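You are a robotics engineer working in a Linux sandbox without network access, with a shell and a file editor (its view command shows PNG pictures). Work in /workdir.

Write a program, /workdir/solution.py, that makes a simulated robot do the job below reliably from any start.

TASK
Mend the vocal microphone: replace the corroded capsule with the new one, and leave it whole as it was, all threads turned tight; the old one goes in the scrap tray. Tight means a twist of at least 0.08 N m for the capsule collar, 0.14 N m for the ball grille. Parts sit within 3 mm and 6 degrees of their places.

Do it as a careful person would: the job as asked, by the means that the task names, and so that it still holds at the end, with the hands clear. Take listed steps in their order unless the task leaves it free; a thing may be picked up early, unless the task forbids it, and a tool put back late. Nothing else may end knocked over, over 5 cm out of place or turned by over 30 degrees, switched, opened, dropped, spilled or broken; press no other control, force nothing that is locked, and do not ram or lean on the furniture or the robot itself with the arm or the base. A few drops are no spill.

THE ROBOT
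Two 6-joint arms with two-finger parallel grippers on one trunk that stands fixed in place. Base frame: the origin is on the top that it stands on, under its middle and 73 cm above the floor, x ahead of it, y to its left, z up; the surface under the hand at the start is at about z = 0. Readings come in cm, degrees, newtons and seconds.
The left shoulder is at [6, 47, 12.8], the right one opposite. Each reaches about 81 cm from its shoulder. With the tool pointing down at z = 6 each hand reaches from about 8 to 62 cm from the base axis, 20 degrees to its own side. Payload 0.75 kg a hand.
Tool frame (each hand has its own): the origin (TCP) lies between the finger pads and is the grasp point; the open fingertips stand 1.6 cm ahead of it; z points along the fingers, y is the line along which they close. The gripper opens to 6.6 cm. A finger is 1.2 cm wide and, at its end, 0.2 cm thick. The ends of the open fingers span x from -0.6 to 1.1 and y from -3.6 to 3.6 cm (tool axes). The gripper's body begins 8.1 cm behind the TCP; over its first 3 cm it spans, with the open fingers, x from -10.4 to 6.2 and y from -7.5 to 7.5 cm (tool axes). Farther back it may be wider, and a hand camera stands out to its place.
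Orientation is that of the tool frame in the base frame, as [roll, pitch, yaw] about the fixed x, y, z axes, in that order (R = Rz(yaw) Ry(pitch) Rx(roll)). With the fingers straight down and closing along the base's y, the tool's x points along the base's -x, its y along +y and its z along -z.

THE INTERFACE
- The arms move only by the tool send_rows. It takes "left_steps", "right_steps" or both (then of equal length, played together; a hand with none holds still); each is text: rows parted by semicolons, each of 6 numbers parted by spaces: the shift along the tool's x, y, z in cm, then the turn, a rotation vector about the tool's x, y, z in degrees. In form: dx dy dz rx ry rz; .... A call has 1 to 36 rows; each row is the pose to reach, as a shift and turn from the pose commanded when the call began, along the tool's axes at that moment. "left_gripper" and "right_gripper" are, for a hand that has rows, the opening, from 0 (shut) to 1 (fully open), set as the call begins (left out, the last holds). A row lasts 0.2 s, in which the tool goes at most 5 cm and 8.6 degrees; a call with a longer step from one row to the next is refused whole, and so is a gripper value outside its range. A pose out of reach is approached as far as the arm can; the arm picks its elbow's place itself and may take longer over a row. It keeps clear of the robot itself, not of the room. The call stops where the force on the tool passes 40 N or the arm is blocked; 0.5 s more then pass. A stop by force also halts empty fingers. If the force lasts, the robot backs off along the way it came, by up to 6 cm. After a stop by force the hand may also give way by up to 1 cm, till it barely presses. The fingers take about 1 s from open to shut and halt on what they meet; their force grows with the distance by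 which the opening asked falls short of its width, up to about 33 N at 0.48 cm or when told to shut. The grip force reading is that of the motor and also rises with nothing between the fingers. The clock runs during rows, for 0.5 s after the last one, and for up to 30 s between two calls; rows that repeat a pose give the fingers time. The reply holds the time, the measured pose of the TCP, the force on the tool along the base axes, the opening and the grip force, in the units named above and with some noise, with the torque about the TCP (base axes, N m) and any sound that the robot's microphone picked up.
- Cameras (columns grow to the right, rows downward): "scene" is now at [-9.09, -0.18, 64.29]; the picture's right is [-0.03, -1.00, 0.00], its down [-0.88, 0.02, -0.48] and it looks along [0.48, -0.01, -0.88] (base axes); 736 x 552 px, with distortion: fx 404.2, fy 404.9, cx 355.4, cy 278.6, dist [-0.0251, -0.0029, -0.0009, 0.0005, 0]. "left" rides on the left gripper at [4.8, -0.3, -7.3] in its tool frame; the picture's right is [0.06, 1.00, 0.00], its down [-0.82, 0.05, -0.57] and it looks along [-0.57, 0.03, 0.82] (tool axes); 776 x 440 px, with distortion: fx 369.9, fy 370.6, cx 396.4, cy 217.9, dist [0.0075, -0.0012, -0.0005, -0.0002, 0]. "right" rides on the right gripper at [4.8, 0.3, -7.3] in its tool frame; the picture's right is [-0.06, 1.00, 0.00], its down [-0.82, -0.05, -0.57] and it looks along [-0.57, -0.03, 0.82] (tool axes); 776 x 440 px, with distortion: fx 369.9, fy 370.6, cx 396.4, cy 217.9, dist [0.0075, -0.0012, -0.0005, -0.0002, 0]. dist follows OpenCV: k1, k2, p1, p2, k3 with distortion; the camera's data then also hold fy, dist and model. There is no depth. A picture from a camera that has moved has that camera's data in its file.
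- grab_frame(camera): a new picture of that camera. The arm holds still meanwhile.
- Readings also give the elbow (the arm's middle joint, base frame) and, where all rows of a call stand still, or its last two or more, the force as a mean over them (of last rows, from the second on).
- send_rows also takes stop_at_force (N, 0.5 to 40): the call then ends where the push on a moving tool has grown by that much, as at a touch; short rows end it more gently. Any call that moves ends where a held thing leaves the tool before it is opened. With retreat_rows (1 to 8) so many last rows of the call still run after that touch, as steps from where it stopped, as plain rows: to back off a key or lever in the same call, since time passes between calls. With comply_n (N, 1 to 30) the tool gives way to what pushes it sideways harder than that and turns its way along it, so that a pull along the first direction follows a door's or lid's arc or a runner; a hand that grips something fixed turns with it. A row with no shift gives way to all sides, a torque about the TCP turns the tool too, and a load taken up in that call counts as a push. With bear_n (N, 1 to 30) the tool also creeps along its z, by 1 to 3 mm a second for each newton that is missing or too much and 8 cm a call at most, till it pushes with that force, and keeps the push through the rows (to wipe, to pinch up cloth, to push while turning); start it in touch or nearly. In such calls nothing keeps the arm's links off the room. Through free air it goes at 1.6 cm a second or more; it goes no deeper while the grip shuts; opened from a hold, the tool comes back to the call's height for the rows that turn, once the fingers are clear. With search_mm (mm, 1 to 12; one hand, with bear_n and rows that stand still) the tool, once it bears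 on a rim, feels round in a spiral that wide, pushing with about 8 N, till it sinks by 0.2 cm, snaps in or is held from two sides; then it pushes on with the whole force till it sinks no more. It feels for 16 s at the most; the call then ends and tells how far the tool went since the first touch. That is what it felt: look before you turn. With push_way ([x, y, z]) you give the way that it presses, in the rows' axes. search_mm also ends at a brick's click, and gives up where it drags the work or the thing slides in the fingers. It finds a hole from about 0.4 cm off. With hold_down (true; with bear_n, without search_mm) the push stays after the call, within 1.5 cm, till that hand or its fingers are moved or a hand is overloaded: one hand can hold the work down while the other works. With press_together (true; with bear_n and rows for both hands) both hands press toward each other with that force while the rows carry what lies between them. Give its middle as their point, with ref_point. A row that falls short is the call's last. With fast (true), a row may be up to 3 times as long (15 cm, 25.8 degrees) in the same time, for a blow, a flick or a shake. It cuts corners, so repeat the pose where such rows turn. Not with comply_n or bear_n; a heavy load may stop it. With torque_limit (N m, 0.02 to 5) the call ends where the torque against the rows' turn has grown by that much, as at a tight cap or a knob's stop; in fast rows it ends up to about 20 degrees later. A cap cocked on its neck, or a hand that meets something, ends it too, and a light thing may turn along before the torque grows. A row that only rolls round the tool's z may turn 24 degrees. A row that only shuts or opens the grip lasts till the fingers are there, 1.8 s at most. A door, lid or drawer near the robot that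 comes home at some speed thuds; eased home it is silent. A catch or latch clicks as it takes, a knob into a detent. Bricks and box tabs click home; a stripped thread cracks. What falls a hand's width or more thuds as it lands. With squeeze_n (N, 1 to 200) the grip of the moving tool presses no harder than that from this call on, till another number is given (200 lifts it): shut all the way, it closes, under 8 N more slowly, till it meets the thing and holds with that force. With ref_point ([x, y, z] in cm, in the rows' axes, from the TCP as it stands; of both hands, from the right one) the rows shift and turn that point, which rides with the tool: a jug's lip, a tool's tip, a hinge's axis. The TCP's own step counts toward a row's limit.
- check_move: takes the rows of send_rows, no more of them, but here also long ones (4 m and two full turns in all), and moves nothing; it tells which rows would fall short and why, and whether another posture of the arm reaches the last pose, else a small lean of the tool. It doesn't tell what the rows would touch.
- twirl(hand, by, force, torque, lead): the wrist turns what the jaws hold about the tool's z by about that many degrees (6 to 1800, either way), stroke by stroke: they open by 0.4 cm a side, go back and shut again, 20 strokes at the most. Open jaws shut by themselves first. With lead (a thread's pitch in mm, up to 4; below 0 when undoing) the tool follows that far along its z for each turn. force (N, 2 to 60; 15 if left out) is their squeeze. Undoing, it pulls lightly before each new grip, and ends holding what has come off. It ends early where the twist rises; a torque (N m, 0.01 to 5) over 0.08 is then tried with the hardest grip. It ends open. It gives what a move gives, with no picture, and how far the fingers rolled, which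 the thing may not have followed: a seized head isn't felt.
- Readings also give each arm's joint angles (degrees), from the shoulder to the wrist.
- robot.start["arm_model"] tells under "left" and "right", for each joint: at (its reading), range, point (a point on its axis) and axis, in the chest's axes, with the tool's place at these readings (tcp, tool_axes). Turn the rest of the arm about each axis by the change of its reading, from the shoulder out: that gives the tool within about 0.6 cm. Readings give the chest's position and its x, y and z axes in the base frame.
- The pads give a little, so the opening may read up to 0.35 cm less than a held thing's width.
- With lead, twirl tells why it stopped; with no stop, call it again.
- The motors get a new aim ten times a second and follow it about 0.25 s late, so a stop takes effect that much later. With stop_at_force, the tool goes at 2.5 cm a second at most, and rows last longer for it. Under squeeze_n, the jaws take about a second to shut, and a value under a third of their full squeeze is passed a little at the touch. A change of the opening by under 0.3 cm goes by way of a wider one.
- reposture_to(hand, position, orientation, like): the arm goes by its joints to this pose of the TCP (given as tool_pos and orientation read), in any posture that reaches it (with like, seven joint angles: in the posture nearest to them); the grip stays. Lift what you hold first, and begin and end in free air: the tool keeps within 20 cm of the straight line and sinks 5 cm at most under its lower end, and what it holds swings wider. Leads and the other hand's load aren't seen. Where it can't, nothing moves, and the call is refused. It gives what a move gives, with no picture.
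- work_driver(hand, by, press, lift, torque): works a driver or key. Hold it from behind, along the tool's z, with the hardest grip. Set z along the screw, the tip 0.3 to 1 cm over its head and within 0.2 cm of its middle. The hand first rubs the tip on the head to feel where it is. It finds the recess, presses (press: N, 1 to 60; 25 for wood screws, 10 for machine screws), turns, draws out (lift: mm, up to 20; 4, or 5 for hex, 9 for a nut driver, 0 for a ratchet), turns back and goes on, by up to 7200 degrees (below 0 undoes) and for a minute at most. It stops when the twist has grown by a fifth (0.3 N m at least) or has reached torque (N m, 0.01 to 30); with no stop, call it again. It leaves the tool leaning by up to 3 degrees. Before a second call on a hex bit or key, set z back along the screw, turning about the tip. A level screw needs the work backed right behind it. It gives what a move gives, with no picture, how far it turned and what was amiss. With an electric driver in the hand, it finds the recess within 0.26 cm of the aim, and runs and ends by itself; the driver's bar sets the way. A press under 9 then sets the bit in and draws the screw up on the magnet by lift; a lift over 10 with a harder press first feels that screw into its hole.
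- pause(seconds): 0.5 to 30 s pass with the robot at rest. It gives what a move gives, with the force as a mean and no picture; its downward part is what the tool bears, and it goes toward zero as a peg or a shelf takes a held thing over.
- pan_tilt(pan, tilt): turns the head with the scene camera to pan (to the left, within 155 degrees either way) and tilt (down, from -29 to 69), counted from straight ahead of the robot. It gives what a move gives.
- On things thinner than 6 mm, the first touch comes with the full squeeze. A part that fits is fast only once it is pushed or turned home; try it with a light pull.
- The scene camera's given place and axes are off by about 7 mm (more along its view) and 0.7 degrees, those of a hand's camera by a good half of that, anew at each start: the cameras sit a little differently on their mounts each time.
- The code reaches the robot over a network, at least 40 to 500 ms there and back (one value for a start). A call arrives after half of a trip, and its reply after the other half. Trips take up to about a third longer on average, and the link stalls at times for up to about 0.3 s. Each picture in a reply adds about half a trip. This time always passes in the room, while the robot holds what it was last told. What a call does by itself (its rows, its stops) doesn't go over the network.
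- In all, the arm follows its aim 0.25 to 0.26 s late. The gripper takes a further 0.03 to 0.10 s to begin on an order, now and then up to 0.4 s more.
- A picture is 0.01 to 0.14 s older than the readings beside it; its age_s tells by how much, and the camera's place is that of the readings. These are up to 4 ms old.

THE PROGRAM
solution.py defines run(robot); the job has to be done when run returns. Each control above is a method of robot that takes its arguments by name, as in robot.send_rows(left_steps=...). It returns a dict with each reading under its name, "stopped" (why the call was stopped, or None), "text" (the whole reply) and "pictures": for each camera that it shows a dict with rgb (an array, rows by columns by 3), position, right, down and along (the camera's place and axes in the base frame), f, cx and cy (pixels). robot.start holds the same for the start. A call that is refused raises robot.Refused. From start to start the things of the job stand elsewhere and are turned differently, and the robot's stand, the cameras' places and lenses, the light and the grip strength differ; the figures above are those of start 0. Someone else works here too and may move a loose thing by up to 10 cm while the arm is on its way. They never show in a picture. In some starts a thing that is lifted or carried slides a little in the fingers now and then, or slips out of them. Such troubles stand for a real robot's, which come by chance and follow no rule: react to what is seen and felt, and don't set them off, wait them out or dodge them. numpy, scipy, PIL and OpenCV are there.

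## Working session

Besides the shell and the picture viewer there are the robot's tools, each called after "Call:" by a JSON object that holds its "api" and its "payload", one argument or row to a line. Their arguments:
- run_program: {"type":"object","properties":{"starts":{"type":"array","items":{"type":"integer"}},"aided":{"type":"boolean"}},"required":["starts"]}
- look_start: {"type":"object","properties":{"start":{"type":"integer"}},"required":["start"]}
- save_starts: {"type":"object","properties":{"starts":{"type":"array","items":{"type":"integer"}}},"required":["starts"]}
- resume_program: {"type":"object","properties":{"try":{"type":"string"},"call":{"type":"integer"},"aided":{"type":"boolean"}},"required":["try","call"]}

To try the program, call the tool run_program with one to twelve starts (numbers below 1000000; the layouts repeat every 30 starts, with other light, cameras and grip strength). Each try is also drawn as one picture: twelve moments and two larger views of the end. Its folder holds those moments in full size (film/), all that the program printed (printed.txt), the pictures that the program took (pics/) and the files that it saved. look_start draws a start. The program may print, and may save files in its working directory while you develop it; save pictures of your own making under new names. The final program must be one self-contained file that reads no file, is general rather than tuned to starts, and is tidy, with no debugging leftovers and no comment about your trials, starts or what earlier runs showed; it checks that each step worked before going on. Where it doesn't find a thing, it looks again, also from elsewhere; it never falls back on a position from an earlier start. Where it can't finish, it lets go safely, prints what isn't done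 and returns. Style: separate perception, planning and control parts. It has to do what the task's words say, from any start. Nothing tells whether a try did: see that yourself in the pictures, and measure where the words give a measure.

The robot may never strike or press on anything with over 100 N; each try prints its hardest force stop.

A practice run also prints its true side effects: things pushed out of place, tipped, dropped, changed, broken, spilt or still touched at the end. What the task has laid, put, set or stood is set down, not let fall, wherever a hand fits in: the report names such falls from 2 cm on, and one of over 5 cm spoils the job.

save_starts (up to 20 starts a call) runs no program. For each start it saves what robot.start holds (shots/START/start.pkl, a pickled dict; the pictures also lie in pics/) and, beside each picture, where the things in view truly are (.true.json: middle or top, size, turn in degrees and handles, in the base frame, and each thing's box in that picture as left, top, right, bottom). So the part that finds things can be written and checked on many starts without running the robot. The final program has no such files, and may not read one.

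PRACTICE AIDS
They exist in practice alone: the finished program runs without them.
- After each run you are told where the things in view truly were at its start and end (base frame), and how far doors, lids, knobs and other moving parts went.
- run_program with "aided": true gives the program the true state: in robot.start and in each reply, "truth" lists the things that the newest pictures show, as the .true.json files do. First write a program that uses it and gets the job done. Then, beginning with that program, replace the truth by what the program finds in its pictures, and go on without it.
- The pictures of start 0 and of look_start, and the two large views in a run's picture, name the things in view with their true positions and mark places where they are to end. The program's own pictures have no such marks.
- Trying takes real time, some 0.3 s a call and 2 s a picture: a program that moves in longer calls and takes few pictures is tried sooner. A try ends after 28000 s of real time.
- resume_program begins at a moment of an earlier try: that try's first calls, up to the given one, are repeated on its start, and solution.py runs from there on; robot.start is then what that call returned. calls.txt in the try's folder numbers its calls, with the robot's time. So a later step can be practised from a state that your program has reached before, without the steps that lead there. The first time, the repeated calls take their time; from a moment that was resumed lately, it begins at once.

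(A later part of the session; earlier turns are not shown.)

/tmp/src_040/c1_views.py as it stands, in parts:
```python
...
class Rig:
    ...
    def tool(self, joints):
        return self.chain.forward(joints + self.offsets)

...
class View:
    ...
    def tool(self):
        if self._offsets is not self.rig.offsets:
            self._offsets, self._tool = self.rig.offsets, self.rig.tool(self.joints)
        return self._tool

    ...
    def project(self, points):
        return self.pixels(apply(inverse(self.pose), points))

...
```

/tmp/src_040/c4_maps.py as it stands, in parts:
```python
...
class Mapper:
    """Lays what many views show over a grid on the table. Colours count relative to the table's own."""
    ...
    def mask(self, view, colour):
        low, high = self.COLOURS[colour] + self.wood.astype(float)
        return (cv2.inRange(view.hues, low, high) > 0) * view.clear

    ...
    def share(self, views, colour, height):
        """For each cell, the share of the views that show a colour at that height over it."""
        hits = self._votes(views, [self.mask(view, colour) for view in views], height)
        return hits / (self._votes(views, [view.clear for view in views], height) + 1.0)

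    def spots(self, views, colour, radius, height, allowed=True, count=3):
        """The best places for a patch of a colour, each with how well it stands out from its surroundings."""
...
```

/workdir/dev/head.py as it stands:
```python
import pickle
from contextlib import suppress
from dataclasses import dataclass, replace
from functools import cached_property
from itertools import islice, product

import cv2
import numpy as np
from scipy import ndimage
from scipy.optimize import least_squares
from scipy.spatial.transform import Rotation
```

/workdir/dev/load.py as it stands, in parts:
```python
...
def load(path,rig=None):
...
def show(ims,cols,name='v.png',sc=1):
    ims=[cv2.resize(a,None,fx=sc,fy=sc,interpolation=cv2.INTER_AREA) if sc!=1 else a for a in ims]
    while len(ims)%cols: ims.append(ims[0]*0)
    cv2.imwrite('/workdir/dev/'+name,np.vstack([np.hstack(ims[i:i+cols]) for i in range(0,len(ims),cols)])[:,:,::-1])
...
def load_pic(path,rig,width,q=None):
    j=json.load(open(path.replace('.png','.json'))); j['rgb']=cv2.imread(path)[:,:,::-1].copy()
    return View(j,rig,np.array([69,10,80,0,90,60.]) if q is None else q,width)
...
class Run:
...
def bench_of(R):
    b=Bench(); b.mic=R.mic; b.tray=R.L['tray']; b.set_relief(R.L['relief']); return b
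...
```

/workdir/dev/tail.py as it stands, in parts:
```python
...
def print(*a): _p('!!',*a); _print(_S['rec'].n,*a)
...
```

```bash
cd /workdir; cat build.sh final.sh; cat dev/tail.py; cat dev/drops.py; cat dev/strip.py; cat runs/045_start70219/printed.txt | head -60; ls runs/045_start70219; ls runs/045_start70219/pics | wc -l; ls runs/045_start70219/pics | sed -n '1,200p' | grep png | tr '\n' ' '
```

```text
#!/bin/bash
# dev build: sources + instrumentation (+ extra files); R="run:call run:call" resumes from a checkpoint
cd /workdir; { cat dev/head.py; for f in src/*.py; do cat $f; echo; echo; done; cat dev/tail.py "$@"; if [ -n "$R" ]; then echo "RESUME=[(a.split(':')[0],int(a.split(':')[1])) for a in '$R'.split()]"; fi; } > solution.py; python3 -m py_compile solution.py
#!/bin/bash
cd /workdir; { cat dev/doc.py; grep -v '^import pickle' dev/head.py; for f in src/*.py; do cat $f; echo; echo; done; } | python3 -c "import sys; print(sys.stdin.read().rstrip())" > solution.py; python3 -m py_compile solution.py

# ---------------------------------------------------------------- dev instrumentation
import time as _time, traceback as _tb
np.set_printoptions(precision=2,suppress=True,linewidth=220)
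_S=dict(log=[],views=[],fits=[],depth=0,truth={})
class _Rec:
    def __init__(s,robot): s._r=robot; s.start=robot.start; s.Refused=robot.Refused; s.n=0
    def __getattr__(s,n):
        def f(**k):
            r=getattr(s._r,n)(**k); s.n+=1
            if n=='grab_frame': _S['pic']=r['pictures'].get('left'); _S['truth']={t['name']:t for t in r.get('truth',[])}
            elif 'left_tool_pos' in r:
                A=_S['job'].arm; _S['log'].append((s.n,n,{a:b for a,b in k.items() if a!='left_steps'},r['left_tool_pos'],r['left_orientation'],r['left_joint angles'],r['left_ft_force'],r['left_ft_torque'],r['left_gripper_width'],r['stopped'],r['t'],A.aim.copy()))
                if r['stopped']: _p('STOP',r['stopped'][:230])
                extra=[l for l in r['text'].split('\n') if any(w in l for w in ('sound','thud','click','crack','heard'))]
                if extra: _p('SOUND',extra)
            return r
        return f
_TR=open('trace.txt','w'); _print=print
def _p(*a): _print(f"{_S['rec'].n:4d}"+' '*_S['depth'],*a,file=_TR,flush=True)
def print(*a): _p('!!',*a); _print(_S['rec'].n,*a)
def _fmt(a):
    if isinstance(a,Part): return a.name.split()[-1] if a not in (OLD,NEW) else a.name.split()[0]
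    if isinstance(a,Load): return _fmt(a.part)+'@'+_fmt(a.hold)
    if isinstance(a,np.ndarray) and a.shape==(4,4): return f'{a[:3,3]}z{a[:3,2]}'
    if isinstance(a,(tuple,list)) and len(a)<5 and not any(isinstance(x,(View,Lathe,tuple)) for x in a): return '('+' '.join(_fmt(x) for x in a)+')'
    if isinstance(a,(float,np.floating)): return f'{a:.2f}'
    if isinstance(a,(np.ndarray,int,bool,np.bool_,str,type(None))): return str(a).replace('\n','')
    return '.'
def _trace(cls,*names):
    for n in names:
        def w(s,*a,_f=getattr(cls,n),_n=n,**k):
            _p(_n,*map(_fmt,a)); _S['depth']+=1
            try: return _f(s,*a,**k)
            finally: _S['depth']-=1
        setattr(cls,n,w)
def _result(cls,*names):
    for n in names:
        def w(s,*a,_f=getattr(cls,n),_n=n,**k):
            t=_time.process_time(); r=_f(s,*a,**k); _p(_n,'->',_fmt(r),'%.1fs'%(_time.process_time()-t)); return r
        setattr(cls,n,w)
_trace(Job,*'take park scrap fit secure recover check_scrap stand_back'.split())
_trace(Scout,'find','_inspect','sweep','find_tray')
_trace(Hand,'pick','set_down','slide_on','unscrew','tighten')
_result(Planner,'fitting','parking'); _result(Mapper,'holds')
def _look(s,_f=Arm.look):
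    v=_f(s); v.number=len(_S['views']); p=_S['pic']; v.truth=_S['truth']
    _S['views'].append(dict(pic={**p,'rgb':None},call=_S['rec'].n,joints=s.joints,width=s.width,truth=_S['truth'])); return v
Arm.look=_look
def _true(name,views):
    t=next((v.truth[name] for v in views[::-1] if name in v.truth),None); m=_S.get('mic_true')
    if t is None or m is None or 'centre' not in t: return None
    o=np.array([6,47.]); a=bearing(_S['job'].bench.mic-o)-bearing(m-o)
    return (np.r_[o+rotation(UP*a)[:2,:2]@(np.array(t['centre'][:2])-o),t['centre'][2]],t.get('tilt'))
def _fit(n):
    f=globals()[n]
    def w(*a,**k):
        t=_time.process_time(); pose,sup=f(*a,**k); part=a[0].part if isinstance(a[0],Load) else a[0]; views=[a[1]] if n=='find_held' else a[1] if n=='find_on_microphone' else a[2]
        world=views[0].tool@pose if n=='find_held' else pose; tr=_true(part.name,views)
        _S['fits'].append(dict(kind=n,part=part.name,views=[v.number for v in views],pose=world,support=sup,true=tr,stack=[p.name for p in _S['job'].bench.stack],call=_S['rec'].n))
        _p(n,_fmt(part),_fmt(pose),'sup %.2f'%sup,'' if tr is None else f'err{apply(world,UP*part.shape.height/2)-tr[0]} tilt {tilt_of(world):.0f}/{tr[1]}','%.1fs'%(_time.process_time()-t)); return pose,sup
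    globals()[n]=w
for _n in ('find_resting','find_again','find_on_microphone','find_held'): _fit(_n)
def _chart(s,views,_f=Scout.chart):
    _f(s,views); b=s.bench; t=next((v.truth['ball grille'] for v in views if 'ball grille' in v.truth),None)
    if t: _S['mic_true']=np.array(t['centre'][:2])
    _p('mic',b.mic,'errors',s.arm.rig.errors,'tray',None if b.tray is None else b.tray.mean(0),'stand',b.lumps,'new',b.places.get(NEW))
Scout.chart=_chart
def find_handle(place,*a,_f=find_handle):
    r=_f(place,*a); _p('find_handle',r-place); return r
def _creep(s,pose,*a,_f=Arm.creep,**k):
    n=_S['rec'].n; z=s.pose[2,3]; r=_f(s,pose,*a,**k); e=difference(pose,s.pose)
    if VERBOSE or not r: _p(' creep',f'{z:.2f}->{pose[2,3]:.2f}',r,'err',e[:3],'F',s.force,'n',_S['rec'].n-n)
    return r
Arm.creep=_creep
def _settle(s,pose,*a,_f=Arm.settle,**k):
    n=_S['rec'].n; _f(s,pose,*a,**k); n=_S['rec'].n-n
    if n>5 or VERBOSE>1: _p(' settle',difference(pose,s.pose),'n',n)
Arm.settle=_settle
def _roll(s,angle,*a,_f=Arm.roll,**k):
    q=s.joints; r=_f(s,angle,*a,**k)
    if 0<angle<3: _S.setdefault('tw',[]).append(round(s.twist,2))
    elif k and VERBOSE: _p(' roll %.0f did %.0f twist %.2f w %.2f'%(angle,(s.joints-q)@s.rig.chain.roll,s.twist,s.width),s.pose[:3,3])
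    return r
Arm.roll=_roll
def _tight(s,*a,_f=Hand.tighten):
    try: return _f(s,*a)
    finally: _p(' twists',_S.pop('tw',None))
Hand.tighten=_tight
VERBOSE=1
_run=run
import io as _io, os as _os
class _Pk(pickle.Pickler):
    def persistent_id(s,o):
        if o is _S['rec']: return ('robot',)
        if isinstance(o,Part): return ('g',next(n for n in ('OLD','NEW','COLLAR','FILTER','GRILLE') if globals()[n] is o))
        if isinstance(o,type) and globals().get(o.__name__) is o: return ('g',o.__name__)
        if isinstance(o,dict) and 'left_tool_pos' in o: return ('reply',)
class _Un(pickle.Unpickler):
    def persistent_load(s,p): return _S['rec'] if p[0]=='robot' else _S['rec'].start if p[0]=='reply' else globals()[p[1]]
def _step(s,_f=Job.step):
    b=_io.BytesIO(); _Pk(b).dump((s.__dict__,_S.get('mic_true'))); _S.setdefault('ck',{})[_S['rec'].n]=__import__('zlib').compress(b.getvalue(),1); return _f(s)
Job.step=_step
def _init(s,robot,_f=Job.__init__):
    _S['job']=s
    if RESUME and 'left' not in robot.start.get('pictures',{}):
        st=pickle.load(open(f'/workdir/runs/{RESUME[0][0]}/log.pkl','rb'))['start']; robot.start={**st,**robot.start,'pictures':{'left':{**st['pictures']['left'],'rgb':np.zeros((2,2,3))}}}
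    _f(s,robot)
    if RESUME:
        def far(c):
            l=[l for l in pickle.load(open(f'/workdir/runs/{c[0]}/log.pkl','rb'))['log'] if l[0]<=c[1]][-1]; return np.abs(np.array(l[5])-robot.start['left_joint angles']).sum()
        run_,n=min(RESUME,key=far); _print('resumed',run_,n,far((run_,n))); d,_S['mic_true']=_Un(_io.BytesIO(__import__('zlib').decompress(pickle.load(open(f'/workdir/runs/{run_}/ck.pkl','rb'))[n]))).load()
        def merge(new,old):
            for k,v in new.__dict__.items(): old.__dict__.setdefault(k,v)
        [merge(getattr(s,k),d[k]) for k in ('hand','bench','arm','scout','planner')]
        s.__dict__.update(d); robot.n=n; 
RESUME=None
Job.__init__=_init
def run(robot):
    _S['rec']=_Rec(robot); t=_time.time()
    try: _run(_S['rec'])
    except Exception: print(_tb.format_exc())
    J=_S['job']; print('END real %.0fs cpu %.0fs'%(_time.time()-t,_time.process_time()),[_fmt(p) for p in J.bench.stack],J.scrapped)
    pickle.dump(_S.get('ck'),open('ck.pkl','wb'))
    s0=_S['rec'].start; st={k:v for k,v in s0.items() if k!='pictures'}; st['pictures']={'left':{**s0['pictures']['left'],'rgb':None}}
    pickle.dump(dict(start=st,log=_S['log'],views=_S['views'],fits=_S['fits'],errors=J.arm.rig.errors,mic=J.bench.mic,relief=J.bench.relief,tray=J.bench.tray,wood=J.scout.mapper and J.scout.mapper.wood),open('log.pkl','wb'))

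# ---- practice only: let go of the load on purpose, to exercise the recovery
_D=dict(rng=None,done=set())
def _drop(hand,where):
    if not hand.load: return
    if _D['rng'] is None:
        _D['rng']=np.random.default_rng(int(_S['rec'].start['pictures']['left']['rgb'].sum()))
        keys=[(p,w,ph) for p in ('grille','filter','collar') for w in ('raised','mid') for ph in (0,1)]+[('corroded','raised',0),('corroded','mid',0),('new','raised',1),('new','mid',1)]+[(p,'over',1) for p in ('new','collar','filter','grille')]
        _D['plan']=PLAN or [keys[i] for i in _D['rng'].choice(len(keys),5,replace=False)]; print('PLAN',_D['plan'])
    key=(_fmt(hand.load.part),where,int(_S['job'].scrapped))
    if key in _D['plan'] and key not in _D['done']:
        _D['done'].add(key); a=hand.arm; a.grip(hand.load.part.width+0.8); a.grip(0); print('DROP',key,a.pose[:3,3]); raise Setback('dropped on purpose')
PLAN=None
def _raise(s,_f=Hand.raise_load): _f(s); _drop(s,'raised')
Hand.raise_load=_raise
def _go(s,pose,_f=Hand.go):
    if s.load and pose is not None and (w:=s.way_to(pose)) is not None and 'plan' in _D and (k:=(_fmt(s.load.part),'mid',int(_S['job'].scrapped))) in _D['plan'] and k not in _D['done']:
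        w=[s.arm.joints]+w; i=int(np.argmax([np.abs(a-b)[:3].max() for a,b in zip(w,w[1:])])); u=_D['rng'].uniform(.3,.7); s.arm.travel(w[1:i+1]+[w[i]*u+w[i+1]*(1-u)]); _drop(s,'mid')
    _f(s,pose)
    if s.load and s.bench.over_mic(pose[:3,3]): _drop(s,'over')
Hand.go=_go
import sys,glob,json,os,cv2,numpy as np
ims=[]
for spec in sys.argv[2:]:
    r,a,b=spec.split(':'); r='runs/'+r
    P=sorted(glob.glob(r+'/pics/*_left.png'),key=lambda n:int(os.path.basename(n).split('_')[0]))
    g=[int(l.split()[0]) for l in open(r+'/calls.txt') if 'grab_frame' in l]; P=P[-len(g):]
    for f,n in zip(P,g):
        if int(a)<=n<=int(b):
            im=cv2.resize(cv2.imread(f),(388,220),interpolation=cv2.INTER_AREA); cv2.putText(im,f'{r[-4:]} c{n}',(3,14),0,.5,(0,255,255),1); ims.append(im)
while len(ims)%4: ims.append(ims[0]*0)
cv2.imwrite(sys.argv[1],np.vstack([np.hstack(ims[i:i+4]) for i in range(0,len(ims),4)]))
Setback: the fingers didn't close on the capsule collar
Setback: the fingers met something beside the capsule collar
Setback: the capsule collar can't be reached
Setback: the capsule collar can't be reached
Setback: the table can't be looked over
Setback: the table can't be looked over
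Setback: the table can't be looked over
Setback: the table can't be looked over
Setback: the table can't be looked over
Setback: the table can't be looked over
Setback: the table can't be looked over
Setback: the table can't be looked over
Setback: the table can't be looked over
Setback: the table can't be looked over
Setback: the table can't be looked over
Setback: the table can't be looked over
Setback: the table can't be looked over
Setback: the table can't be looked over
Setback: the table can't be looked over
Setback: the table can't be looked over
Setback: the table can't be looked over
Setback: the table can't be looked over
Setback: the table can't be looked over
Setback: the table can't be looked over
Setback: the table can't be looked over
Setback: the table can't be looked over
Setback: the table can't be looked over
Setback: the table can't be looked over
Setback: the table can't be looked over
Setback: the table can't be looked over
Not done: the capsule collar isn't fitted; the pop filter isn't fitted; the ball grille isn't fitted
calls.txt
film
film.png
pics
printed.txt
solution.py
210
000_left.png 000_right.png 000_scene.png 002_left.png 004_left.png 007_left.png 009_left.png 012_left.png 014_left.png 017_left.png 019_left.png 022_left.png 024_left.png 027_left.png 030_left.png 032_left.png 035_left.png 037_left.png 040_left.png 043_left.png 128_left.png 131_left.png 154_left.png 178_left.png 181_left.png 272_left.png 275_left.png 297_left.png 299_left.png 301_left.png 321_left.png 323_left.png 348_left.png 351_left.png 353_left.png 375_left.png 377_left.png 401_left.png 403_left.png 405_left.png 429_left.png 431_left.png 434_left.png 436_left.png 438_left.png 440_left.png 442_left.png 445_left.png 447_left.png 449_left.png 452_left.png 455_left.png 475_left.png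 479_left.png 491_left.png 493_left.png 496_left.png 499_left.png 502_left.png 504_left.png 506_left.png 509_left.png 511_left.png 513_left.png 515_left.png 517_left.png 519_left.png 521_left.png 525_left.png 527_left.png 529_left.png 531_left.png 533_left.png 535_left.png 537_left.png 539_left.png 541_left.png 543_left.png 545_left.png 547_left.png 550_left.png 553_left.png 555_left.png 557_left.png 559_left.png 561_left.png 564_left.png 566_left.png 568_left.png 570_left.png 572_left.png 574_left.png 576_left.png 578_left.png 580_left.png 582_left.png 584_left.png 586_left.png 590_left.png 592_left.png 
```

```bash
cd /workdir; ./build.sh; head -c 300 solution.py
```

```text
import pickle
from contextlib import suppress
from dataclasses import dataclass, replace
from functools import cached_property
from itertools import islice, product

import cv2
import numpy as np
from scipy import ndimage
from scipy.optimize import least_squares
from scipy.spatial.transform import R
```

Call:
{"api": "run_program", "payload": {
  "starts": [70219],
  "aided": true
}}

```text
start 70219: the program ran to its end; ended at 936 s after 704 calls; force stops 0; side effects: none; picture: runs/046_start70219/film.png
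truly, at the start (base frame, cm): new capsule middle [15.2, 32.3, 2.0], turned -10.0 degrees; ball grille middle [19.8, 10.0, 15.1], turned -90.0 degrees; scrap tray top [13.5, 0.6, 0.4], turned -125.0 degrees; diffuser frame middle [27.3, -42.0, 1.6], turned -90.0 degrees; medium block middle [24.8, -58.5, 2.8], turned -99.0 degrees; capsule stand middle [16.8, 23.0, 1.3], turned -90.0 degrees; diffuser leaflet middle [56.7, -42.0, 13.3], turned -90.0 degrees; long block middle [24.8, -25.5, 4.0], turned -83.0 degrees; extra long block middle [40.8, -25.5, 5.3], turned -91.0 degrees; short block middle [32.8, -25.5, 1.5], turned -91.0 degrees; short block middle [16.8, -25.5, 1.5], turned -83.0 degrees; extra long block middle [32.8, -17.5, 5.3], turned -85.0 degrees; long block middle [24.8, -17.5, 4.0], turned -94.0 degrees; microphone leaflet middle [53.3, 11.0, 13.3], turned -82.0 degrees; medium block middle [16.8, -17.5, 2.8], turned -88.0 degrees; short block middle [40.8, -17.5, 1.5], turned -94.0 degrees
truly, at the end (base frame, cm): ball grille middle [19.8, 10.0, 15.1], turned 1.0 degrees; corroded capsule middle [13.4, 0.6, 2.4], turned -90.0 degrees; scrap tray top [13.5, 0.7, 0.4], turned -125.0 degrees; capsule stand middle [16.8, 23.0, 1.3], turned -90.0 degrees; diffuser frame middle [27.3, -42.0, 1.6], turned -90.0 degrees; scrap tray middle [13.5, 0.7, 1.4], turned -125.0 degrees; medium block middle [24.8, -58.5, 2.8], turned -99.0 degrees; diffuser leaflet middle [56.7, -42.0, 13.3], turned -90.0 degrees; long block middle [24.8, -25.5, 4.0], turned -83.0 degrees; extra long block middle [40.8, -25.5, 5.3], turned -91.0 degrees; short block middle [32.8, -25.5, 1.5], turned -91.0 degrees; microphone leaflet middle [53.3, 11.0, 13.3], turned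 -82.0 degrees; short block middle [16.8, -25.5, 1.5], turned -83.0 degrees; extra long block middle [32.8, -17.5, 5.3], turned -85.0 degrees; long block middle [24.8, -17.5, 4.0], turned -94.0 degrees; medium block middle [16.8, -17.5, 2.8], turned -88.0 degrees
704 The microphone is mended and the corroded capsule is in the scrap tray.
704 END real 854s cpu 37s ['new', 'collar', 'filter', 'grille'] True
```

```bash
cd /workdir; cut -c1-200 runs/046_start70219/trace.txt | sed -n 1,140p
```

```text
   0 sweep 0
  30 mic [19.4   9.86] errors [-0.04  0.1   1.1   0.17  1.06 -0.09  0.27  0.04 -0.17 -0.26 -0.21] tray [13.02  0.48] stand [array([16.5, 23. ])] new [15. 32.]
  30 find new
  30  _inspect new [15. 32.]
  34  find_resting new [14.92 32.18 -0.03]z[0. 0. 1.] sup 0.77 err[-0.12 -0.02 -0.05] tilt 0/0 3.0s
  34 take grille
  34  unscrew grille 12.20
  45    creep 20.53->15.58 True err [ 0.12  0.04 -0.04] F [-1.   1.2  1.1] n 7
  96    settle [ 0.   -0.06  0.01 -0.12 -0.24  0.07] n 8
 106    creep 15.94->17.14 True err [ 0.01 -0.01  0.12] F [ 0.1 -0.4 -3.8] n 4
 115    creep 17.26->22.73 True err [-0.01 -0.02 -0.11] F [-2.1  6.1 -4. ] n 9
 116   find_held grille [0.33 0.02 3.42]z[ 0.02  0.01 -1.  ] sup 0.69 err[ 0.   -0.02  0.  ] tilt 1/1 0.4s
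 116 park grille@[0.33 0.02 3.42]z[ 0.02  0.01 -1.  ]
 116  parking -> [32. 13.  0.]z[0. 0. 1.] 0.1s
 116  set_down [32. 13.  0.]z[0. 0. 1.]
 118   find_held grille [ 0.35 -0.01  3.42]z[ 0.02  0.02 -1.  ] sup 0.69 err[-0.04  0.08 -0.01] tilt 1/1 0.4s
 124    creep 7.48->4.11 True err [ 0.05 -0.   -0.05] F [ 0.3 -1.8  1.6] n 5
 128    creep 4.06->2.91 False err [0.06 0.01 0.46] F [-4.   6.9  9.1] n 4
 137    creep 3.37->9.37 True err [-0.01  0.01 -0.01] F [ 0.2  0.1 -4.1] n 7
 138 take filter
 138  pick filter [19.4   9.86 14.45]z[0. 0. 1.]
 140   find_again filter [19.38  9.85 14.46]z[0. 0. 1.] sup 0.78 err[-0.01  0.    0.01] tilt 0/0 0.2s
 150    creep 21.11->16.25 True err [-0.02 -0.04  0.05] F [ 0.7 -0.6  2.5] n 7
 155    creep 16.04->17.24 True err [-0.01 -0.02 -0.06] F [ 0.4  0.5 -4. ] n 4
 160    creep 17.18->20.25 True err [-0.    0.09 -0.11] F [-0.6  2.  -3.9] n 5
 161   find_held filter [0.48 0.04 1.63]z[-0.  0. -1.] sup 0.82 err[-0.03  0.01 -0.01] tilt 1/0 0.2s
 161 park filter@[0.48 0.04 1.63]z[-0.  0. -1.]
 161  parking -> [26. 21.  0.]z[0. 0. 1.] 0.0s
 161  set_down [26. 21.  0.]z[0. 0. 1.]
 163   find_held filter [0.47 0.05 1.63]z[ 0. -0. -1.] sup 0.76 err[-0.09  0.03  0.04] tilt 1/1 0.2s
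 169    creep 5.83->2.33 True err [-0.05  0.    0.05] F [ 0.  -1.1  2.1] n 5
 173    creep 2.38->1.13 False err [0.03 0.03 0.47] F [-5.6  6.8  9.5] n 4
 181    creep 1.63->7.63 True err [ 0.07 -0.07 -0.02] F [-0.2  0.  -4. ] n 6
 182 take collar
 182  unscrew collar 13.15
 194    creep 20.12->14.95 True err [ 0.12  0.01 -0.05] F [ 0.4 -0.1  3. ] n 8
 244    creep 15.20->16.40 True err [ 0.03 -0.    0.01] F [ 0.1  0.1 -3.8] n 4
 251    creep 16.41->20.25 True err [0.01 0.05 0.11] F [-1.5  3.9 -2.9] n 7
 252   find_held collar [0.38 0.05 1.8 ]z[ 0. -0. -1.] sup 0.71 err[ 0.01  0.04 -0.04] tilt 0/0 0.2s
 252 park collar@[0.38 0.05 1.8 ]z[ 0. -0. -1.]
 252  parking -> [ 8. 17.  0.]z[0. 0. 1.] 0.1s
 252  set_down [ 8. 17.  0.]z[0. 0. 1.]
 254   find_held collar [0.36 0.05 1.83]z[ 0.01 -0.   -1.  ] sup 0.77 err[ 0.01 -0.09 -0.02] tilt 0/0 0.2s
 260    creep 5.96->2.53 True err [-0.06 -0.05  0.03] F [ 0.4 -1.2  2.5] n 5
 263    creep 2.56->1.33 False err [-0.01 -0.02  0.46] F [ 1.1 -0.9  6.3] n 3
 271    creep 1.78->7.78 True err [-0.03  0.   -0.04] F [-0.1  0.6 -3.9] n 6
 272 take corroded
 272  find_tray
 276  pick corroded [19.4   9.86 12.5 ]z[0. 0. 1.]
 278   find_again corroded [19.38  9.86 12.49]z[0. 0. 1.] sup 0.77 err[-0.01  0.01 -0.03] tilt 0/0 0.1s
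 288    creep 21.02->15.80 True err [ 0.02 -0.01 -0.21] F [ 0.6 -1.3  3.5] n 8
 291   SOUND ['heard: pop']
 294    creep 15.84->17.04 True err [ 0.04 -0.04 -0.14] F [-0.5  0.8 -4.3] n 3
 298    creep 16.90->19.10 True err [-0.07  0.13 -0.01] F [-0.6 -0.4 -4.5] n 4
 299   find_held corroded [0.44 0.06 3.33]z[ 0.01 -0.   -1.  ] sup 0.72 err[ 0.04  0.   -0.04] tilt 0/0 0.2s
 299 scrap corroded@[0.44 0.06 3.33]z[ 0.01 -0.   -1.  ]
 299  set_down [13.07  0.53  0.4 ]z[0. 0. 1.]
 301   find_held corroded [0.39 0.07 3.26]z[ 0.03 -0.01 -1.  ] sup 0.63 err[0.07 0.02 0.03] tilt 2/0 0.2s
 308    creep 7.61->4.35 True err [ 0.07 -0.05 -0.04] F [0.1 1.5 0.8] n 5
 312    creep 4.31->3.15 False err [ 0.1  -0.08  0.5 ] F [ 1.1 -2.5 10.4] n 4
 320    creep 3.67->9.67 True err [0.03 0.   0.03] F [-0.4  0.4 -4.4] n 6
 321  check_scrap
 321   find_tray
 325   holds -> True 0.0s
 325 take new
 325  pick new [14.92 32.18 -0.03]z[0. 0. 1.]
 327   find_again new [14.92 32.18 -0.01]z[0. 0. 1.] sup 0.86 err[-0.12 -0.02 -0.04] tilt 0/0 0.2s
 337    creep 8.20->3.19 True err [ 0.01  0.01 -0.03] F [ 1.2 -0.9  2.9] n 8
 341    creep 3.08->4.28 True err [ 0.04  0.02 -0.02] F [-1.   0.6 -5.5] n 3
 346    creep 4.26->7.20 True err [ 0.02 -0.06 -0.04] F [-0.3  0.2 -4. ] n 5
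 347   find_held new [-0.16  0.14  3.22]z[ 0.2  -0.02 -0.98] sup 0.65 err[-0.03  0.04 -0.03] tilt 2/1 0.3s
 347 fitting -> -75 0.0s
 347 fit new -75
 347  slide_on -75 [0. 0.]
 349   find_held new [-0.13  0.08  3.19]z[ 0.2  -0.01 -0.98] sup 0.76 err[ 0.04 -0.02 -0.06] tilt 1/1 0.2s
 353    creep 18.13->17.25 True err [-0.02 -0.07  0.1 ] F [-0.3 -1.1  2.9] n 2
 359    settle [0.03 0.01 0.02 0.03 0.13 0.08] n 6
 365   SOUND ['heard: snap']
 367    creep 17.27->14.75 False err [ 0.03 -0.01  0.82] F [ 0.7 -1.6 18.5] n 8
 375    creep 15.59->21.49 True err [-0.04  0.09  0.  ] F [-3.1  7.1 -3.8] n 6
 376 secure new
 380  find_on_microphone new [19.4   9.85 12.46]z[ 0. -0.  1.] sup 0.78 err[ 0.01 -0.01 -0.07] tilt 0/0 0.3s
 380 take collar
 380  pick collar [ 8. 17.  0.]z[0. 0. 1.]
 382   find_again collar [ 7.87 16.93 -0.04]z[0. 0. 1.] sup 0.78 err[-0.   -0.05 -0.09] tilt 0/0 0.2s
 391    creep 6.96->1.91 True err [0.03 0.01 0.11] F [ 0.6 -1.7  2.5] n 7
 395    creep 1.97->3.17 True err [-0.01 -0.07 -0.  ] F [ 0.  -0.7 -4.5] n 3
 400    creep 3.17->5.95 True err [-0.03 -0.03  0.14] F [ 0.4  0.1 -3.9] n 5
 401   find_held collar [0.5  0.05 2.03]z[ 0.  0. -1.] sup 0.79 err[ 0.01 -0.07 -0.12] tilt 1/0 0.3s
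 401 fitting -> -75 0.0s
 401 fit collar -75
 401  slide_on -75 [0. 0.]
 403   find_held collar [0.51 0.05 2.  ]z[ 0. -0. -1.] sup 0.71 err[-0.01 -0.08 -0.06] tilt 0/0 0.2s
 407    creep 19.72->18.75 True err [0.04 0.07 0.1 ] F [ 1.2 -4.4  2.5] n 2
 425    creep 18.73->14.55 False err [ 0.03 -0.02  0.86] F [-0.2 -0.6 14.3] n 13
 433    creep 15.39->21.39 True err [ 0.11  0.07 -0.08] F [ 0.  -0.6 -3.1] n 6
 434 secure collar
 438  find_on_microphone collar [19.41  9.86 13.46]z[-0.01  0.01  1.  ] sup 0.75 err[0.01 0.01 0.01] tilt 1/0 0.2s
 438  tighten collar 13.46
 450    creep 20.37->15.26 True err [-0.03  0.02  0.03] F [ 0.2 -0.5  3. ] n 8
 454    roll 180 did 179 twist 0.04 w 2.63 [19.47  9.83 15.11]
 461    roll 180 did 179 twist 0.00 w 2.64 [19.45  9.81 15.17]
 468    roll 180 did 179 twist 0.01 w 2.61 [19.44  9.82 15.11]
 472    roll 180 did 180 twist 0.01 w 2.63 [19.5   9.82 15.05]
 477    roll 180 did 180 twist 0.01 w 2.64 [19.44  9.82 15.01]
 481   STOP stopped in row 23 (left hand): the torque grew by the amount asked; the commanded pose is now the measured one
 481    roll 180 did 169 twist -0.17 w 2.64 [19.49  9.84 15.01]
 495    settle [0.02 0.07 0.02 0.09 0.11 0.  ] n 7
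 497   STOP stopped in row 2 (left hand): the torque grew by the amount asked; the commanded pose is now the measured one
 497    roll 180 did 2 twist -0.13 w 2.65 [19.58  9.85 14.99]
 506    creep 15.01->21.01 True err [ 0.06  0.   -0.06] F [ 0.7 -0.1 -4.1] n 6
 507   twists [0.03, 0.11, 0.13, 0.19, 0.16, 0.17, 0.18, 0.4]
 511  find_on_microphone collar [19.42  9.86 13.2 ]z[-0.01  0.    1.  ] sup 0.69 err[0.01 0.   0.04] tilt 1/0 0.3s
 511 take filter
 511  pick filter [26. 21.  0.]z[0. 0. 1.]
 513   find_again filter [25.93 21.07  0.01]z[0. 0. 1.] sup 0.81 err[-0.09  0.09 -0.04] tilt 0/0 0.2s
 522    creep 7.27->2.21 True err [ 0.04 -0.01  0.13] F [ 0.6 -1.5  2.7] n 7
 527    creep 2.07->3.27 True err [-0.01  0.06 -0.  ] F [-0.3  0.6 -4.6] n 3
 532    creep 3.27->6.20 True err [ 0.   -0.02  0.06] F [ 0.2 -0.2 -3.8] n 5
 533   find_held filter [0.32 0.05 2.1 ]z[ 0. -0. -1.] sup 0.71 err[-0.05  0.03 -0.02] tilt 1/1 0.2s
 533 fitting -> -75 0.0s
 533 fit filter -75
 533  slide_on -75 [0. 0.]
 535   find_held filter [0.33 0.04 2.09]z[ 0.  0. -1.] sup 0.77 err[-0.04  0.04  0.03] tilt 0/1 0.2s
 539    creep 19.81->18.84 True err [ 0.02  0.01 -0.01] F [ 1.1 -3.2  2.6] n 2
 548    creep 18.83->15.64 False err [-0.02 -0.04  0.69] F [ 0.7 -2.4 11. ] n 9
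 557    creep 16.33->22.33 True err [-0.16 -0.06  0.33] F [-0.7  1.4 -3.7] n 7
 558 secure filter
 562  find_on_microphone filter [19.35  9.86 14.41]z[0.01 0.   1.  ] sup 0.80 err[-0.03  0.01 -0.04] tilt 1/0 0.4s
 562 take grille
 562  pick grille [32. 13.  0.]z[0. 0. 1.]
 564   find_again grille [32.03 13.   -0.01]z[0. 0. 1.] sup 0.61 err[-0.    0.09  0.02] tilt 0/0 0.3s
 574    creep 8.13->3.37 True err [-0.01  0.04  0.01] F [ 1.6 -0.2  3. ] n 7
 579    creep 3.33->4.53 True err [-0.03 -0.01 -0.  ] F [ 0.5  0.4 -5.1] n 4
 584    creep 4.53->7.38 True err [0.01 0.08 0.01] F [-0.9  0.5 -4.8] n 5
 585   find_held grille [0.33 0.   3.36]z[ 0.01  0.01 -1.  ] sup 0.71 err[-0.04  0.04 -0.01] tilt 1/0 0.3s
 585 fitting -> -75 0.0s
 585 fit grille -75
 585  slide_on -75 [0. 0.]
 587   find_held grille [0.32 0.   3.36]z[ 0.01  0.01 -1.  ] sup 0.72 err[ 0.01 -0.03 -0.01] tilt 0/1 0.4s
```

```bash
cd /workdir; cat > dev/t_19.py <<'E'
exec(open('/workdir/dev/load.py').read())
R=Run('runs/046_start70219'); rig=R.rig
r='runs/045_start70219'
P=sorted(glob.glob(r+'/pics/*_left.png'),key=lambda n:int(os.path.basename(n).split('_')[0]))
g=[int(l.split()[0]) for l in open(r+'/calls.txt') if 'grab_frame' in l]; P=P[-len(g):]
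V={n:load_pic(f,rig,6.6) for f,n in zip(P,g)}
if __name__=='__main__':
    for n,v in V.items(): print(n,v.tool[:3,3],v.tool[:3,2], v.project(np.array([23.4,28.0,.7])))
E
python3 dev/t_19.py; sed -n 355,415p runs/045_start70219/calls.txt | cut -c1-150
```

```text
2 [20.86 30.   25.87] [-0.36 -0.   -0.93] [367.77 168.77]
4 [11.69 21.56 24.88] [-0.43 -0.07 -0.9 ] [424.49 304.3 ]
6 [15.5  15.35 24.17] [-0.08 -0.16 -0.98] [347.02 244.11]
8 [13.59  7.99 24.14] [-0.28 -0.   -0.96] [597.66 243.05]
10 [19.74  1.96 24.03] [-0.02 -0.   -1.  ] [ 814.94 -150.39]
12 [19.46  1.02 24.11] [-0.02  0.   -1.  ] [ 595.76 -841.43]
14 [17.47 15.77 25.05] [-0.1   0.29 -0.95] [520.22  -0.35]
16 [25.46  8.09 24.01] [-0.02  0.   -1.  ] [ 122.69 -225.59]
18 [25.56 18.8  23.97] [ 0.15 -0.02 -0.99] [282.31 110.03]
20 [21.48 29.8  23.87] [ 0.07  0.23 -0.97] [425.49 123.96]
22 [16.55 27.86 23.81] [ 0.16 -0.18 -0.97] [470.28  22.25]
24 [19.33 10.15 22.95] [ 0.01 -0.   -1.  ] [ 125.19 -116.05]
26 [19.19  9.84 23.04] [ 0.   -0.01 -1.  ] [ 444.86 -443.74]
28 [19.38  9.78 23.06] [ 0.   -0.01 -1.  ] [650.68  60.43]
30 [19.4  10.03 22.88] [ 0.   -0.01 -1.  ] [379.75 235.52]
32 [11.96 28.73 10.91] [ 0. -0. -1.] [239.59 204.31]
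34 [19.02 33.42 10.66] [-0. -0. -1.] [554.92  19.73]
105 [19.74  9.85 22.87] [-0.01  0.   -1.  ] [582.49 152.46]
107 [32.35 12.3   8.98] [-0.01  0.01 -1.  ] [  497.08 -1193.32]
128 [19.26  9.27 22.01] [ 0.  0. -1.] [ 616.64 -371.66]
151 [19.45  9.34 20.54] [-0. -0. -1.] [ 634.24 -395.76]
153 [ 7.99 16.28  6.85] [-0. -0. -1.] [1197.57 -406.87]
237 [19.8   9.88 20.19] [-0. -0. -1.] [598.53 164.24]
239 [27.1  20.48  7.25] [ 0.01 -0.01 -1.  ] [ 527.09 -198.5 ]
260 [10.81  7.82 16.48] [ 0.  0. -1.] [ 927.06 -414.62]
262 [20.28 -1.1  16.43] [ 0.    0.01 -1.  ] [-60.36  98.78]
264 [19.43  9.13 21.74] [ 0. -0. -1.] [ 622.06 -380.04]
283 [19.41  9.52 19.49] [-0.    0.01 -1.  ] [ 641.48 -397.38]
285 [13.22 -0.13  8.93] [-0.01  0.02 -1.  ] [ 3518.4  -3857.32]
309 [12.74  4.78 17.57] [-0.    0.21 -0.98] [ 685.48 -448.34]
311 [23.76  0.73 14.84] [-0.2  -0.   -0.98] [-165.1   -30.34]
313 [15.69 30.36  9.18] [-0.11  0.17 -0.98] [497.07 253.52]
334 [15.06 31.77  7.3 ] [-0.11  0.18 -0.98] [498.79 300.82]
336 [19.17  8.98 19.18] [-0.07  0.19 -0.98] [ 602.59 -237.6 ]
359 [18.47 12.4  21.77] [-0.  0. -1.] [ 592.11 -257.06]
361 [17.54  7.82 21.83] [ 0.    0.01 -1.  ] [488.31 244.04]
363 [27.43 20.5   8.07] [ 0.   -0.01 -1.  ] [ 512.21 -197.79]
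386 [24.03 23.31 10.86] [-0.  0. -1.] [475.93 -11.8 ]
388 [31.12 22.05 10.89] [-0.  0. -1.] [252.35 181.1 ]
390 [17.54 19.09 10.77] [ 0.  0. -1.] [648.   -30.34]
392 [24.09 17.05 10.89] [ 0.  0. -1.] [146.43   9.18]
394 [20.71 26.35 18.69] [-0.01  0.   -1.  ] [446.12  62.18]
396 [35.21 23.41 18.57] [-0.  0. -1.] [295.8  180.45]
398 [23.21 12.9  18.74] [ 0.  0. -1.] [476.59 218.81]
400 [18.1  18.56 10.97] [ 0. -0. -1.] [ 630.24 -138.15]
402 [23.7  15.92 10.7 ] [-0. -0. -1.] [112.04 -13.16]
404 [14.9   4.48 11.01] [ 0. -0. -1.] [677.08 306.02]
407 [22.77  3.3  10.92] [ 0.  0. -1.] [ 42.14 249.62]
409 [17.75  2.34  6.39] [ 0.05  0.58 -0.81] [ 508.02 -441.91]
429 [14.43  4.34 10.55] [ 0.  0. -1.] [676.94 314.83]
432 [22.14  3.27 10.9 ] [ 0.01 -0.   -1.  ] [ 32.5  246.62]
444 [18.63 12.47 21.11] [-0.  0. -1.] [ 594.81 -262.55]
446 [22.06  9.94 20.92] [ 0.01 -0.   -1.  ] [120.15  -0.62]
448 [12.02  1.06 18.63] [ 0.  0. -1.] [485.86 327.4 ]
451 [22.49 -0.02 18.89] [ 0. -0. -1.] [234.63 294.22]
454 [ 7.18 12.87 16.42] [ 0.18 -0.1  -0.98] [709.25 120.03]
456 [ 7.42 27.99 10.66] [-0.  0. -1.] [207.6  256.91]
458 [14.68 30.77 10.92] [ 0.  0. -1.] [ 433.35 -214.84]
460 [32.07 32.11 11.08] [ 0.   -0.01 -1.  ] [198.77 -87.2 ]
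462 [35.06 25.94 10.89] [-0. -0. -1.] [658.17  73.02]
464 [40.43 35.15  9.76] [ 0.05 -0.2  -0.98] [-21.49  66.97]
466 [35.76 29.41  9.53] [ 0.21 -0.   -0.98] [ 362.13 -793.48]
468 [31.1   7.28 10.82] [ 0.    0.01 -1.  ] [  800.28 -1702.48]
470 [31.51 -0.26 10.92] [ 0.  0. -1.] [647.39 359.08]
472 [39.11 13.15 10.8 ] [-0.  0. -1.] [ 91.23 247.98]
475 [35.18  7.66 11.01] [ 0. -0. -1.] [532.8  354.45]
477 [20.89 29.8  25.66] [-0.34 -0.   -0.94] [370.27 164.79]
479 [12.09 22.22 24.97] [-0.42 -0.07 -0.91] [423.61 294.41]
481 [16.14 15.09 23.94] [-0.06 -0.16 -0.99] [362.32 242.98]
483 [14.05  8.01 24.03] [-0.25  0.   -0.97] [599.95 229.6 ]
485 [20.03  2.01 23.97] [-0.01  0.   -1.  ] [ 810.56 -170.37]
487 [19.83  0.9  24.03] [ 0.  0. -1.] [ 559.03 -858.53]
489 [17.91 15.62 24.89] [-0.08  0.29 -0.95] [509.76  -6.13]
491 [25.55  8.24 24.19] [ 0.    0.01 -1.  ] [ 126.79 -200.35]
493 [26.02 18.96 23.94] [ 0.17 -0.01 -0.99] [288.31 123.08]
495 [21.76 29.84 24.09] [ 0.08  0.24 -0.97] [421.16 128.31]
497 [16.99 27.89 23.9 ] [ 0.18 -0.18 -0.97] [462.21   9.56]
499 [39.37 13.47 11.07] [ 0. -0. -1.] [ 96.79 250.12]
502 [35.07  7.73 11.08] [ 0.01 -0.01 -1.  ] [531.18 354.51]
504 [27.23 16.01 10.22] [-0.01  0.01 -1.  ] [ 286.65 -392.47]
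506 [28.62  7.44 10.42] [-0.01  0.01 -1.  ] [378.61 356.09]
508 [35.76 28.55  9.64] [ 0.2   0.   -0.98] [ 425.59 -768.61]
510 [41.63 35.3   9.68] [ 0.   -0.21 -0.98] [ 48.72 158.05]
512 [20.99 30.07 25.85] [-0.33 -0.08 -0.94] [362.01 155.62]
514 [12.15 21.86 24.7 ] [-0.38 -0.18 -0.91] [392.83 299.48]
516 [15.95 15.16 23.92] [-0.01 -0.17 -0.99] [322.08 231.21]
518 [14.2   8.06 24.05] [-0.25 -0.07 -0.97] [556.8  274.55]
520 [19.93  1.95 24.28] [-0.  0. -1.] [772.71 -33.73]
522 [19.84  1.03 24.14] [-0. -0. -1.] [ 726.83 -705.36]
524 [18.17 15.69 24.81] [-0.16  0.27 -0.95] [531.83  33.57]
526 [25.71  8.07 24.13] [-0.  0. -1.] [ 160.43 -313.5 ]
528 [25.73 19.12 23.82] [ 0.17  0.03 -0.99] [280.45  88.66]
530 [22.   29.78 24.22] [ 0.02  0.26 -0.97] [412.32 134.93]
532 [16.9  27.95 23.9 ] [ 0.22 -0.13 -0.97] [441.92  25.58]
534 [39.43 13.68 11.11] [ 0.01 -0.   -1.  ] [100.39 251.27]
537 [35.25  7.58 11.02] [ 0.   -0.01 -1.  ] [531.7  355.63]
539 [26.07 16.02 10.64] [-0.  0. -1.] [ 447.52 -391.63]
541 [28.84  7.86 11.12] [ 0.  0. -1.] [383.7  349.73]
544 [-8.71 20.1   8.94] [-0.17 -0.1  -0.98] [  42639.87 -102777.85]
546 [-8.56 13.76  9.48] [-0.17  0.11 -0.98] [-98315.82 -83570.17]
548 [-8.77 11.65  9.63] [-0.18 -0.1  -0.98] [  15653.93 -116109.9 ]
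550 [-9.68  7.91 10.81] [ 0.    0.01 -1.  ] [-11575.65 -13499.89]
355 459.4 s send_rows
356 460.3 s send_rows
357 462.1 s send_rows
358 463.9 s send_rows
359 464.0 s grab_frame
360 468.4 s send_rows
361 468.6 s grab_frame
362 474.0 s send_rows
363 474.1 s grab_frame
364 475.8 s send_rows
365 476.7 s send_rows
366 477.6 s send_rows
367 478.4 s send_rows
368 479.3 s send_rows
369 480.1 s send_rows
370 481.0 s send_rows
371 481.9 s send_rows
372 482.8 s send_rows
373 483.6 s send_rows
374 485.3 s send_rows
375 487.4 s pause
376 488.7 s send_rows
377 489.6 s send_rows
378 490.4 s send_rows
379 491.4 s send_rows
380 492.3 s send_rows
381 493.1 s send_rows
382 494.1 s send_rows
383 495.7 s send_rows
384 496.8 s send_rows
385 498.3 s send_rows
386 498.4 s grab_frame
387 502.8 s send_rows
388 502.9 s grab_frame
389 507.4 s send_rows
390 507.5 s grab_frame
391 511.7 s send_rows
392 511.9 s grab_frame
393 518.5 s send_rows
394 518.7 s grab_frame
395 523.3 s send_rows
396 523.5 s grab_frame
397 531.2 s send_rows
398 531.3 s grab_frame
399 537.1 s send_rows
400 537.2 s grab_frame
401 541.1 s send_rows
402 541.2 s grab_frame
403 551.6 s send_rows
404 551.8 s grab_frame
405 560.0 s send_rows
406 561.5 s send_rows
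407 561.6 s grab_frame
408 573.7 s send_rows
409 573.9 s grab_frame
410 575.6 s send_rows
411 576.5 s send_rows
412 577.4 s send_rows
413 578.2 s send_rows
414 579.1 s send_rows
415 580.0 s send_rows
```

```bash
cd /workdir; cat > dev/t_19b.py <<'E'
__name__='x'
exec(open('/workdir/dev/t_19.py').read())
sv=[V[n] for n in V if n<=22]
M=Mapper(sv); print(M.wood)
b=bench_of(R)
sets=[(386,388),(390,392),(394,396,398),tuple(n for n in V if 477<=n<=497)]
ims=[]
allowed=(ndimage.minimum_filter(b.relief,5)<9)
def im(a,t):
    a=cv2.resize((np.clip(a,0,1)*255).astype(np.uint8)[::-1,::-1],None,fx=2,fy=2,interpolation=cv2.INTER_NEAREST); a=np.dstack([a]*3)
    p=((np.array([23.4,28])-M.GRID[0,0])/M.CELL); c=(int((M.GRID.shape[1]-1-p[1])*2),int((M.GRID.shape[0]-1-p[0])*2)); cv2.circle(a,c,12,(255,0,0),1); cv2.putText(a,t,(3,14),0,.5,(255,255,0),1); return a
for s in sets:
    vs=[V[n] for n in s]
    print(s,[(p,round(m,2)) for p,m in M.spots(vs,'grey',1.4,0.7,allowed,8)])
    ims+= [im(M.share(vs,'grey',0.7),'grey %d'%s[0]), im(M.share(vs,'wood',0.7),'wood')]
ims+=[im(b.relief/28,'relief'),im(allowed*1.,'allowed')]
show(ims,4,'v.png')
ims=[]
for n in (388,396,398,477):
    v=V[n]; c=v.project(np.array([23.4,28,.7])).astype(int); cr=lambda a: cv2.resize(a[c[1]-50:c[1]+50,c[0]-50:c[0]+50],None,fx=3,fy=3,interpolation=cv2.INTER_NEAREST)
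    ims+=[cr(v.rgb),cr(np.dstack([M.mask(v,'grey'),M.mask(v,'wood'),M.mask(v,'slate')]).astype(np.uint8)*255)]
show(ims,4,'v2.png')
E
python3 dev/t_19b.py
```

```text
[ 0.23 -0.41  4.97]
(386, 388) [(array([32.5, 10.5]), 0.31), (array([19.5, 14.5]), 0.23), (array([45.5, -1.5]), 0.22), (array([43., 20.]), 0.2), (array([19. ,  7.5]), 0.18), (array([2. , 4.5]), 0.16), (array([13.,  8.]), 0.14), (array([44.5,  6. ]), 0.12)]
(390, 392) [(array([34. , 11.5]), 0.25), (array([38.,  9.]), 0.24), (array([0., 4.]), 0.24), (array([-5. ,  1.5]), 0.23), (array([ 23.5, -10.5]), 0.22), (array([44.5,  5. ]), 0.21), (array([45.5, -1. ]), 0.2), (array([-3., -3.]), 0.2)]
(394, 396, 398) [(array([33., 12.]), 0.28), (array([-0.5,  4. ]), 0.25), (array([19.5, 14.5]), 0.25), (array([19. ,  5.5]), 0.24), (array([-5. ,  1.5]), 0.23), (array([42.5, 23. ]), 0.21), (array([-13.5,  19. ]), 0.19), (array([14.,  9.]), 0.19)]
(477, 479, 481, 483, 485, 487, 489, 491, 493, 495, 497) [(array([34.5, 12.5]), 0.33), (array([11., 40.]), 0.32), (array([-1.5,  3.5]), 0.31), (array([  8.5, -38.5]), 0.28), (array([42., 29.]), 0.28), (array([ 2. , 38.5]), 0.26), (array([-3. , -5.5]), 0.26), (array([ 30. , -36.5]), 0.25)]
```

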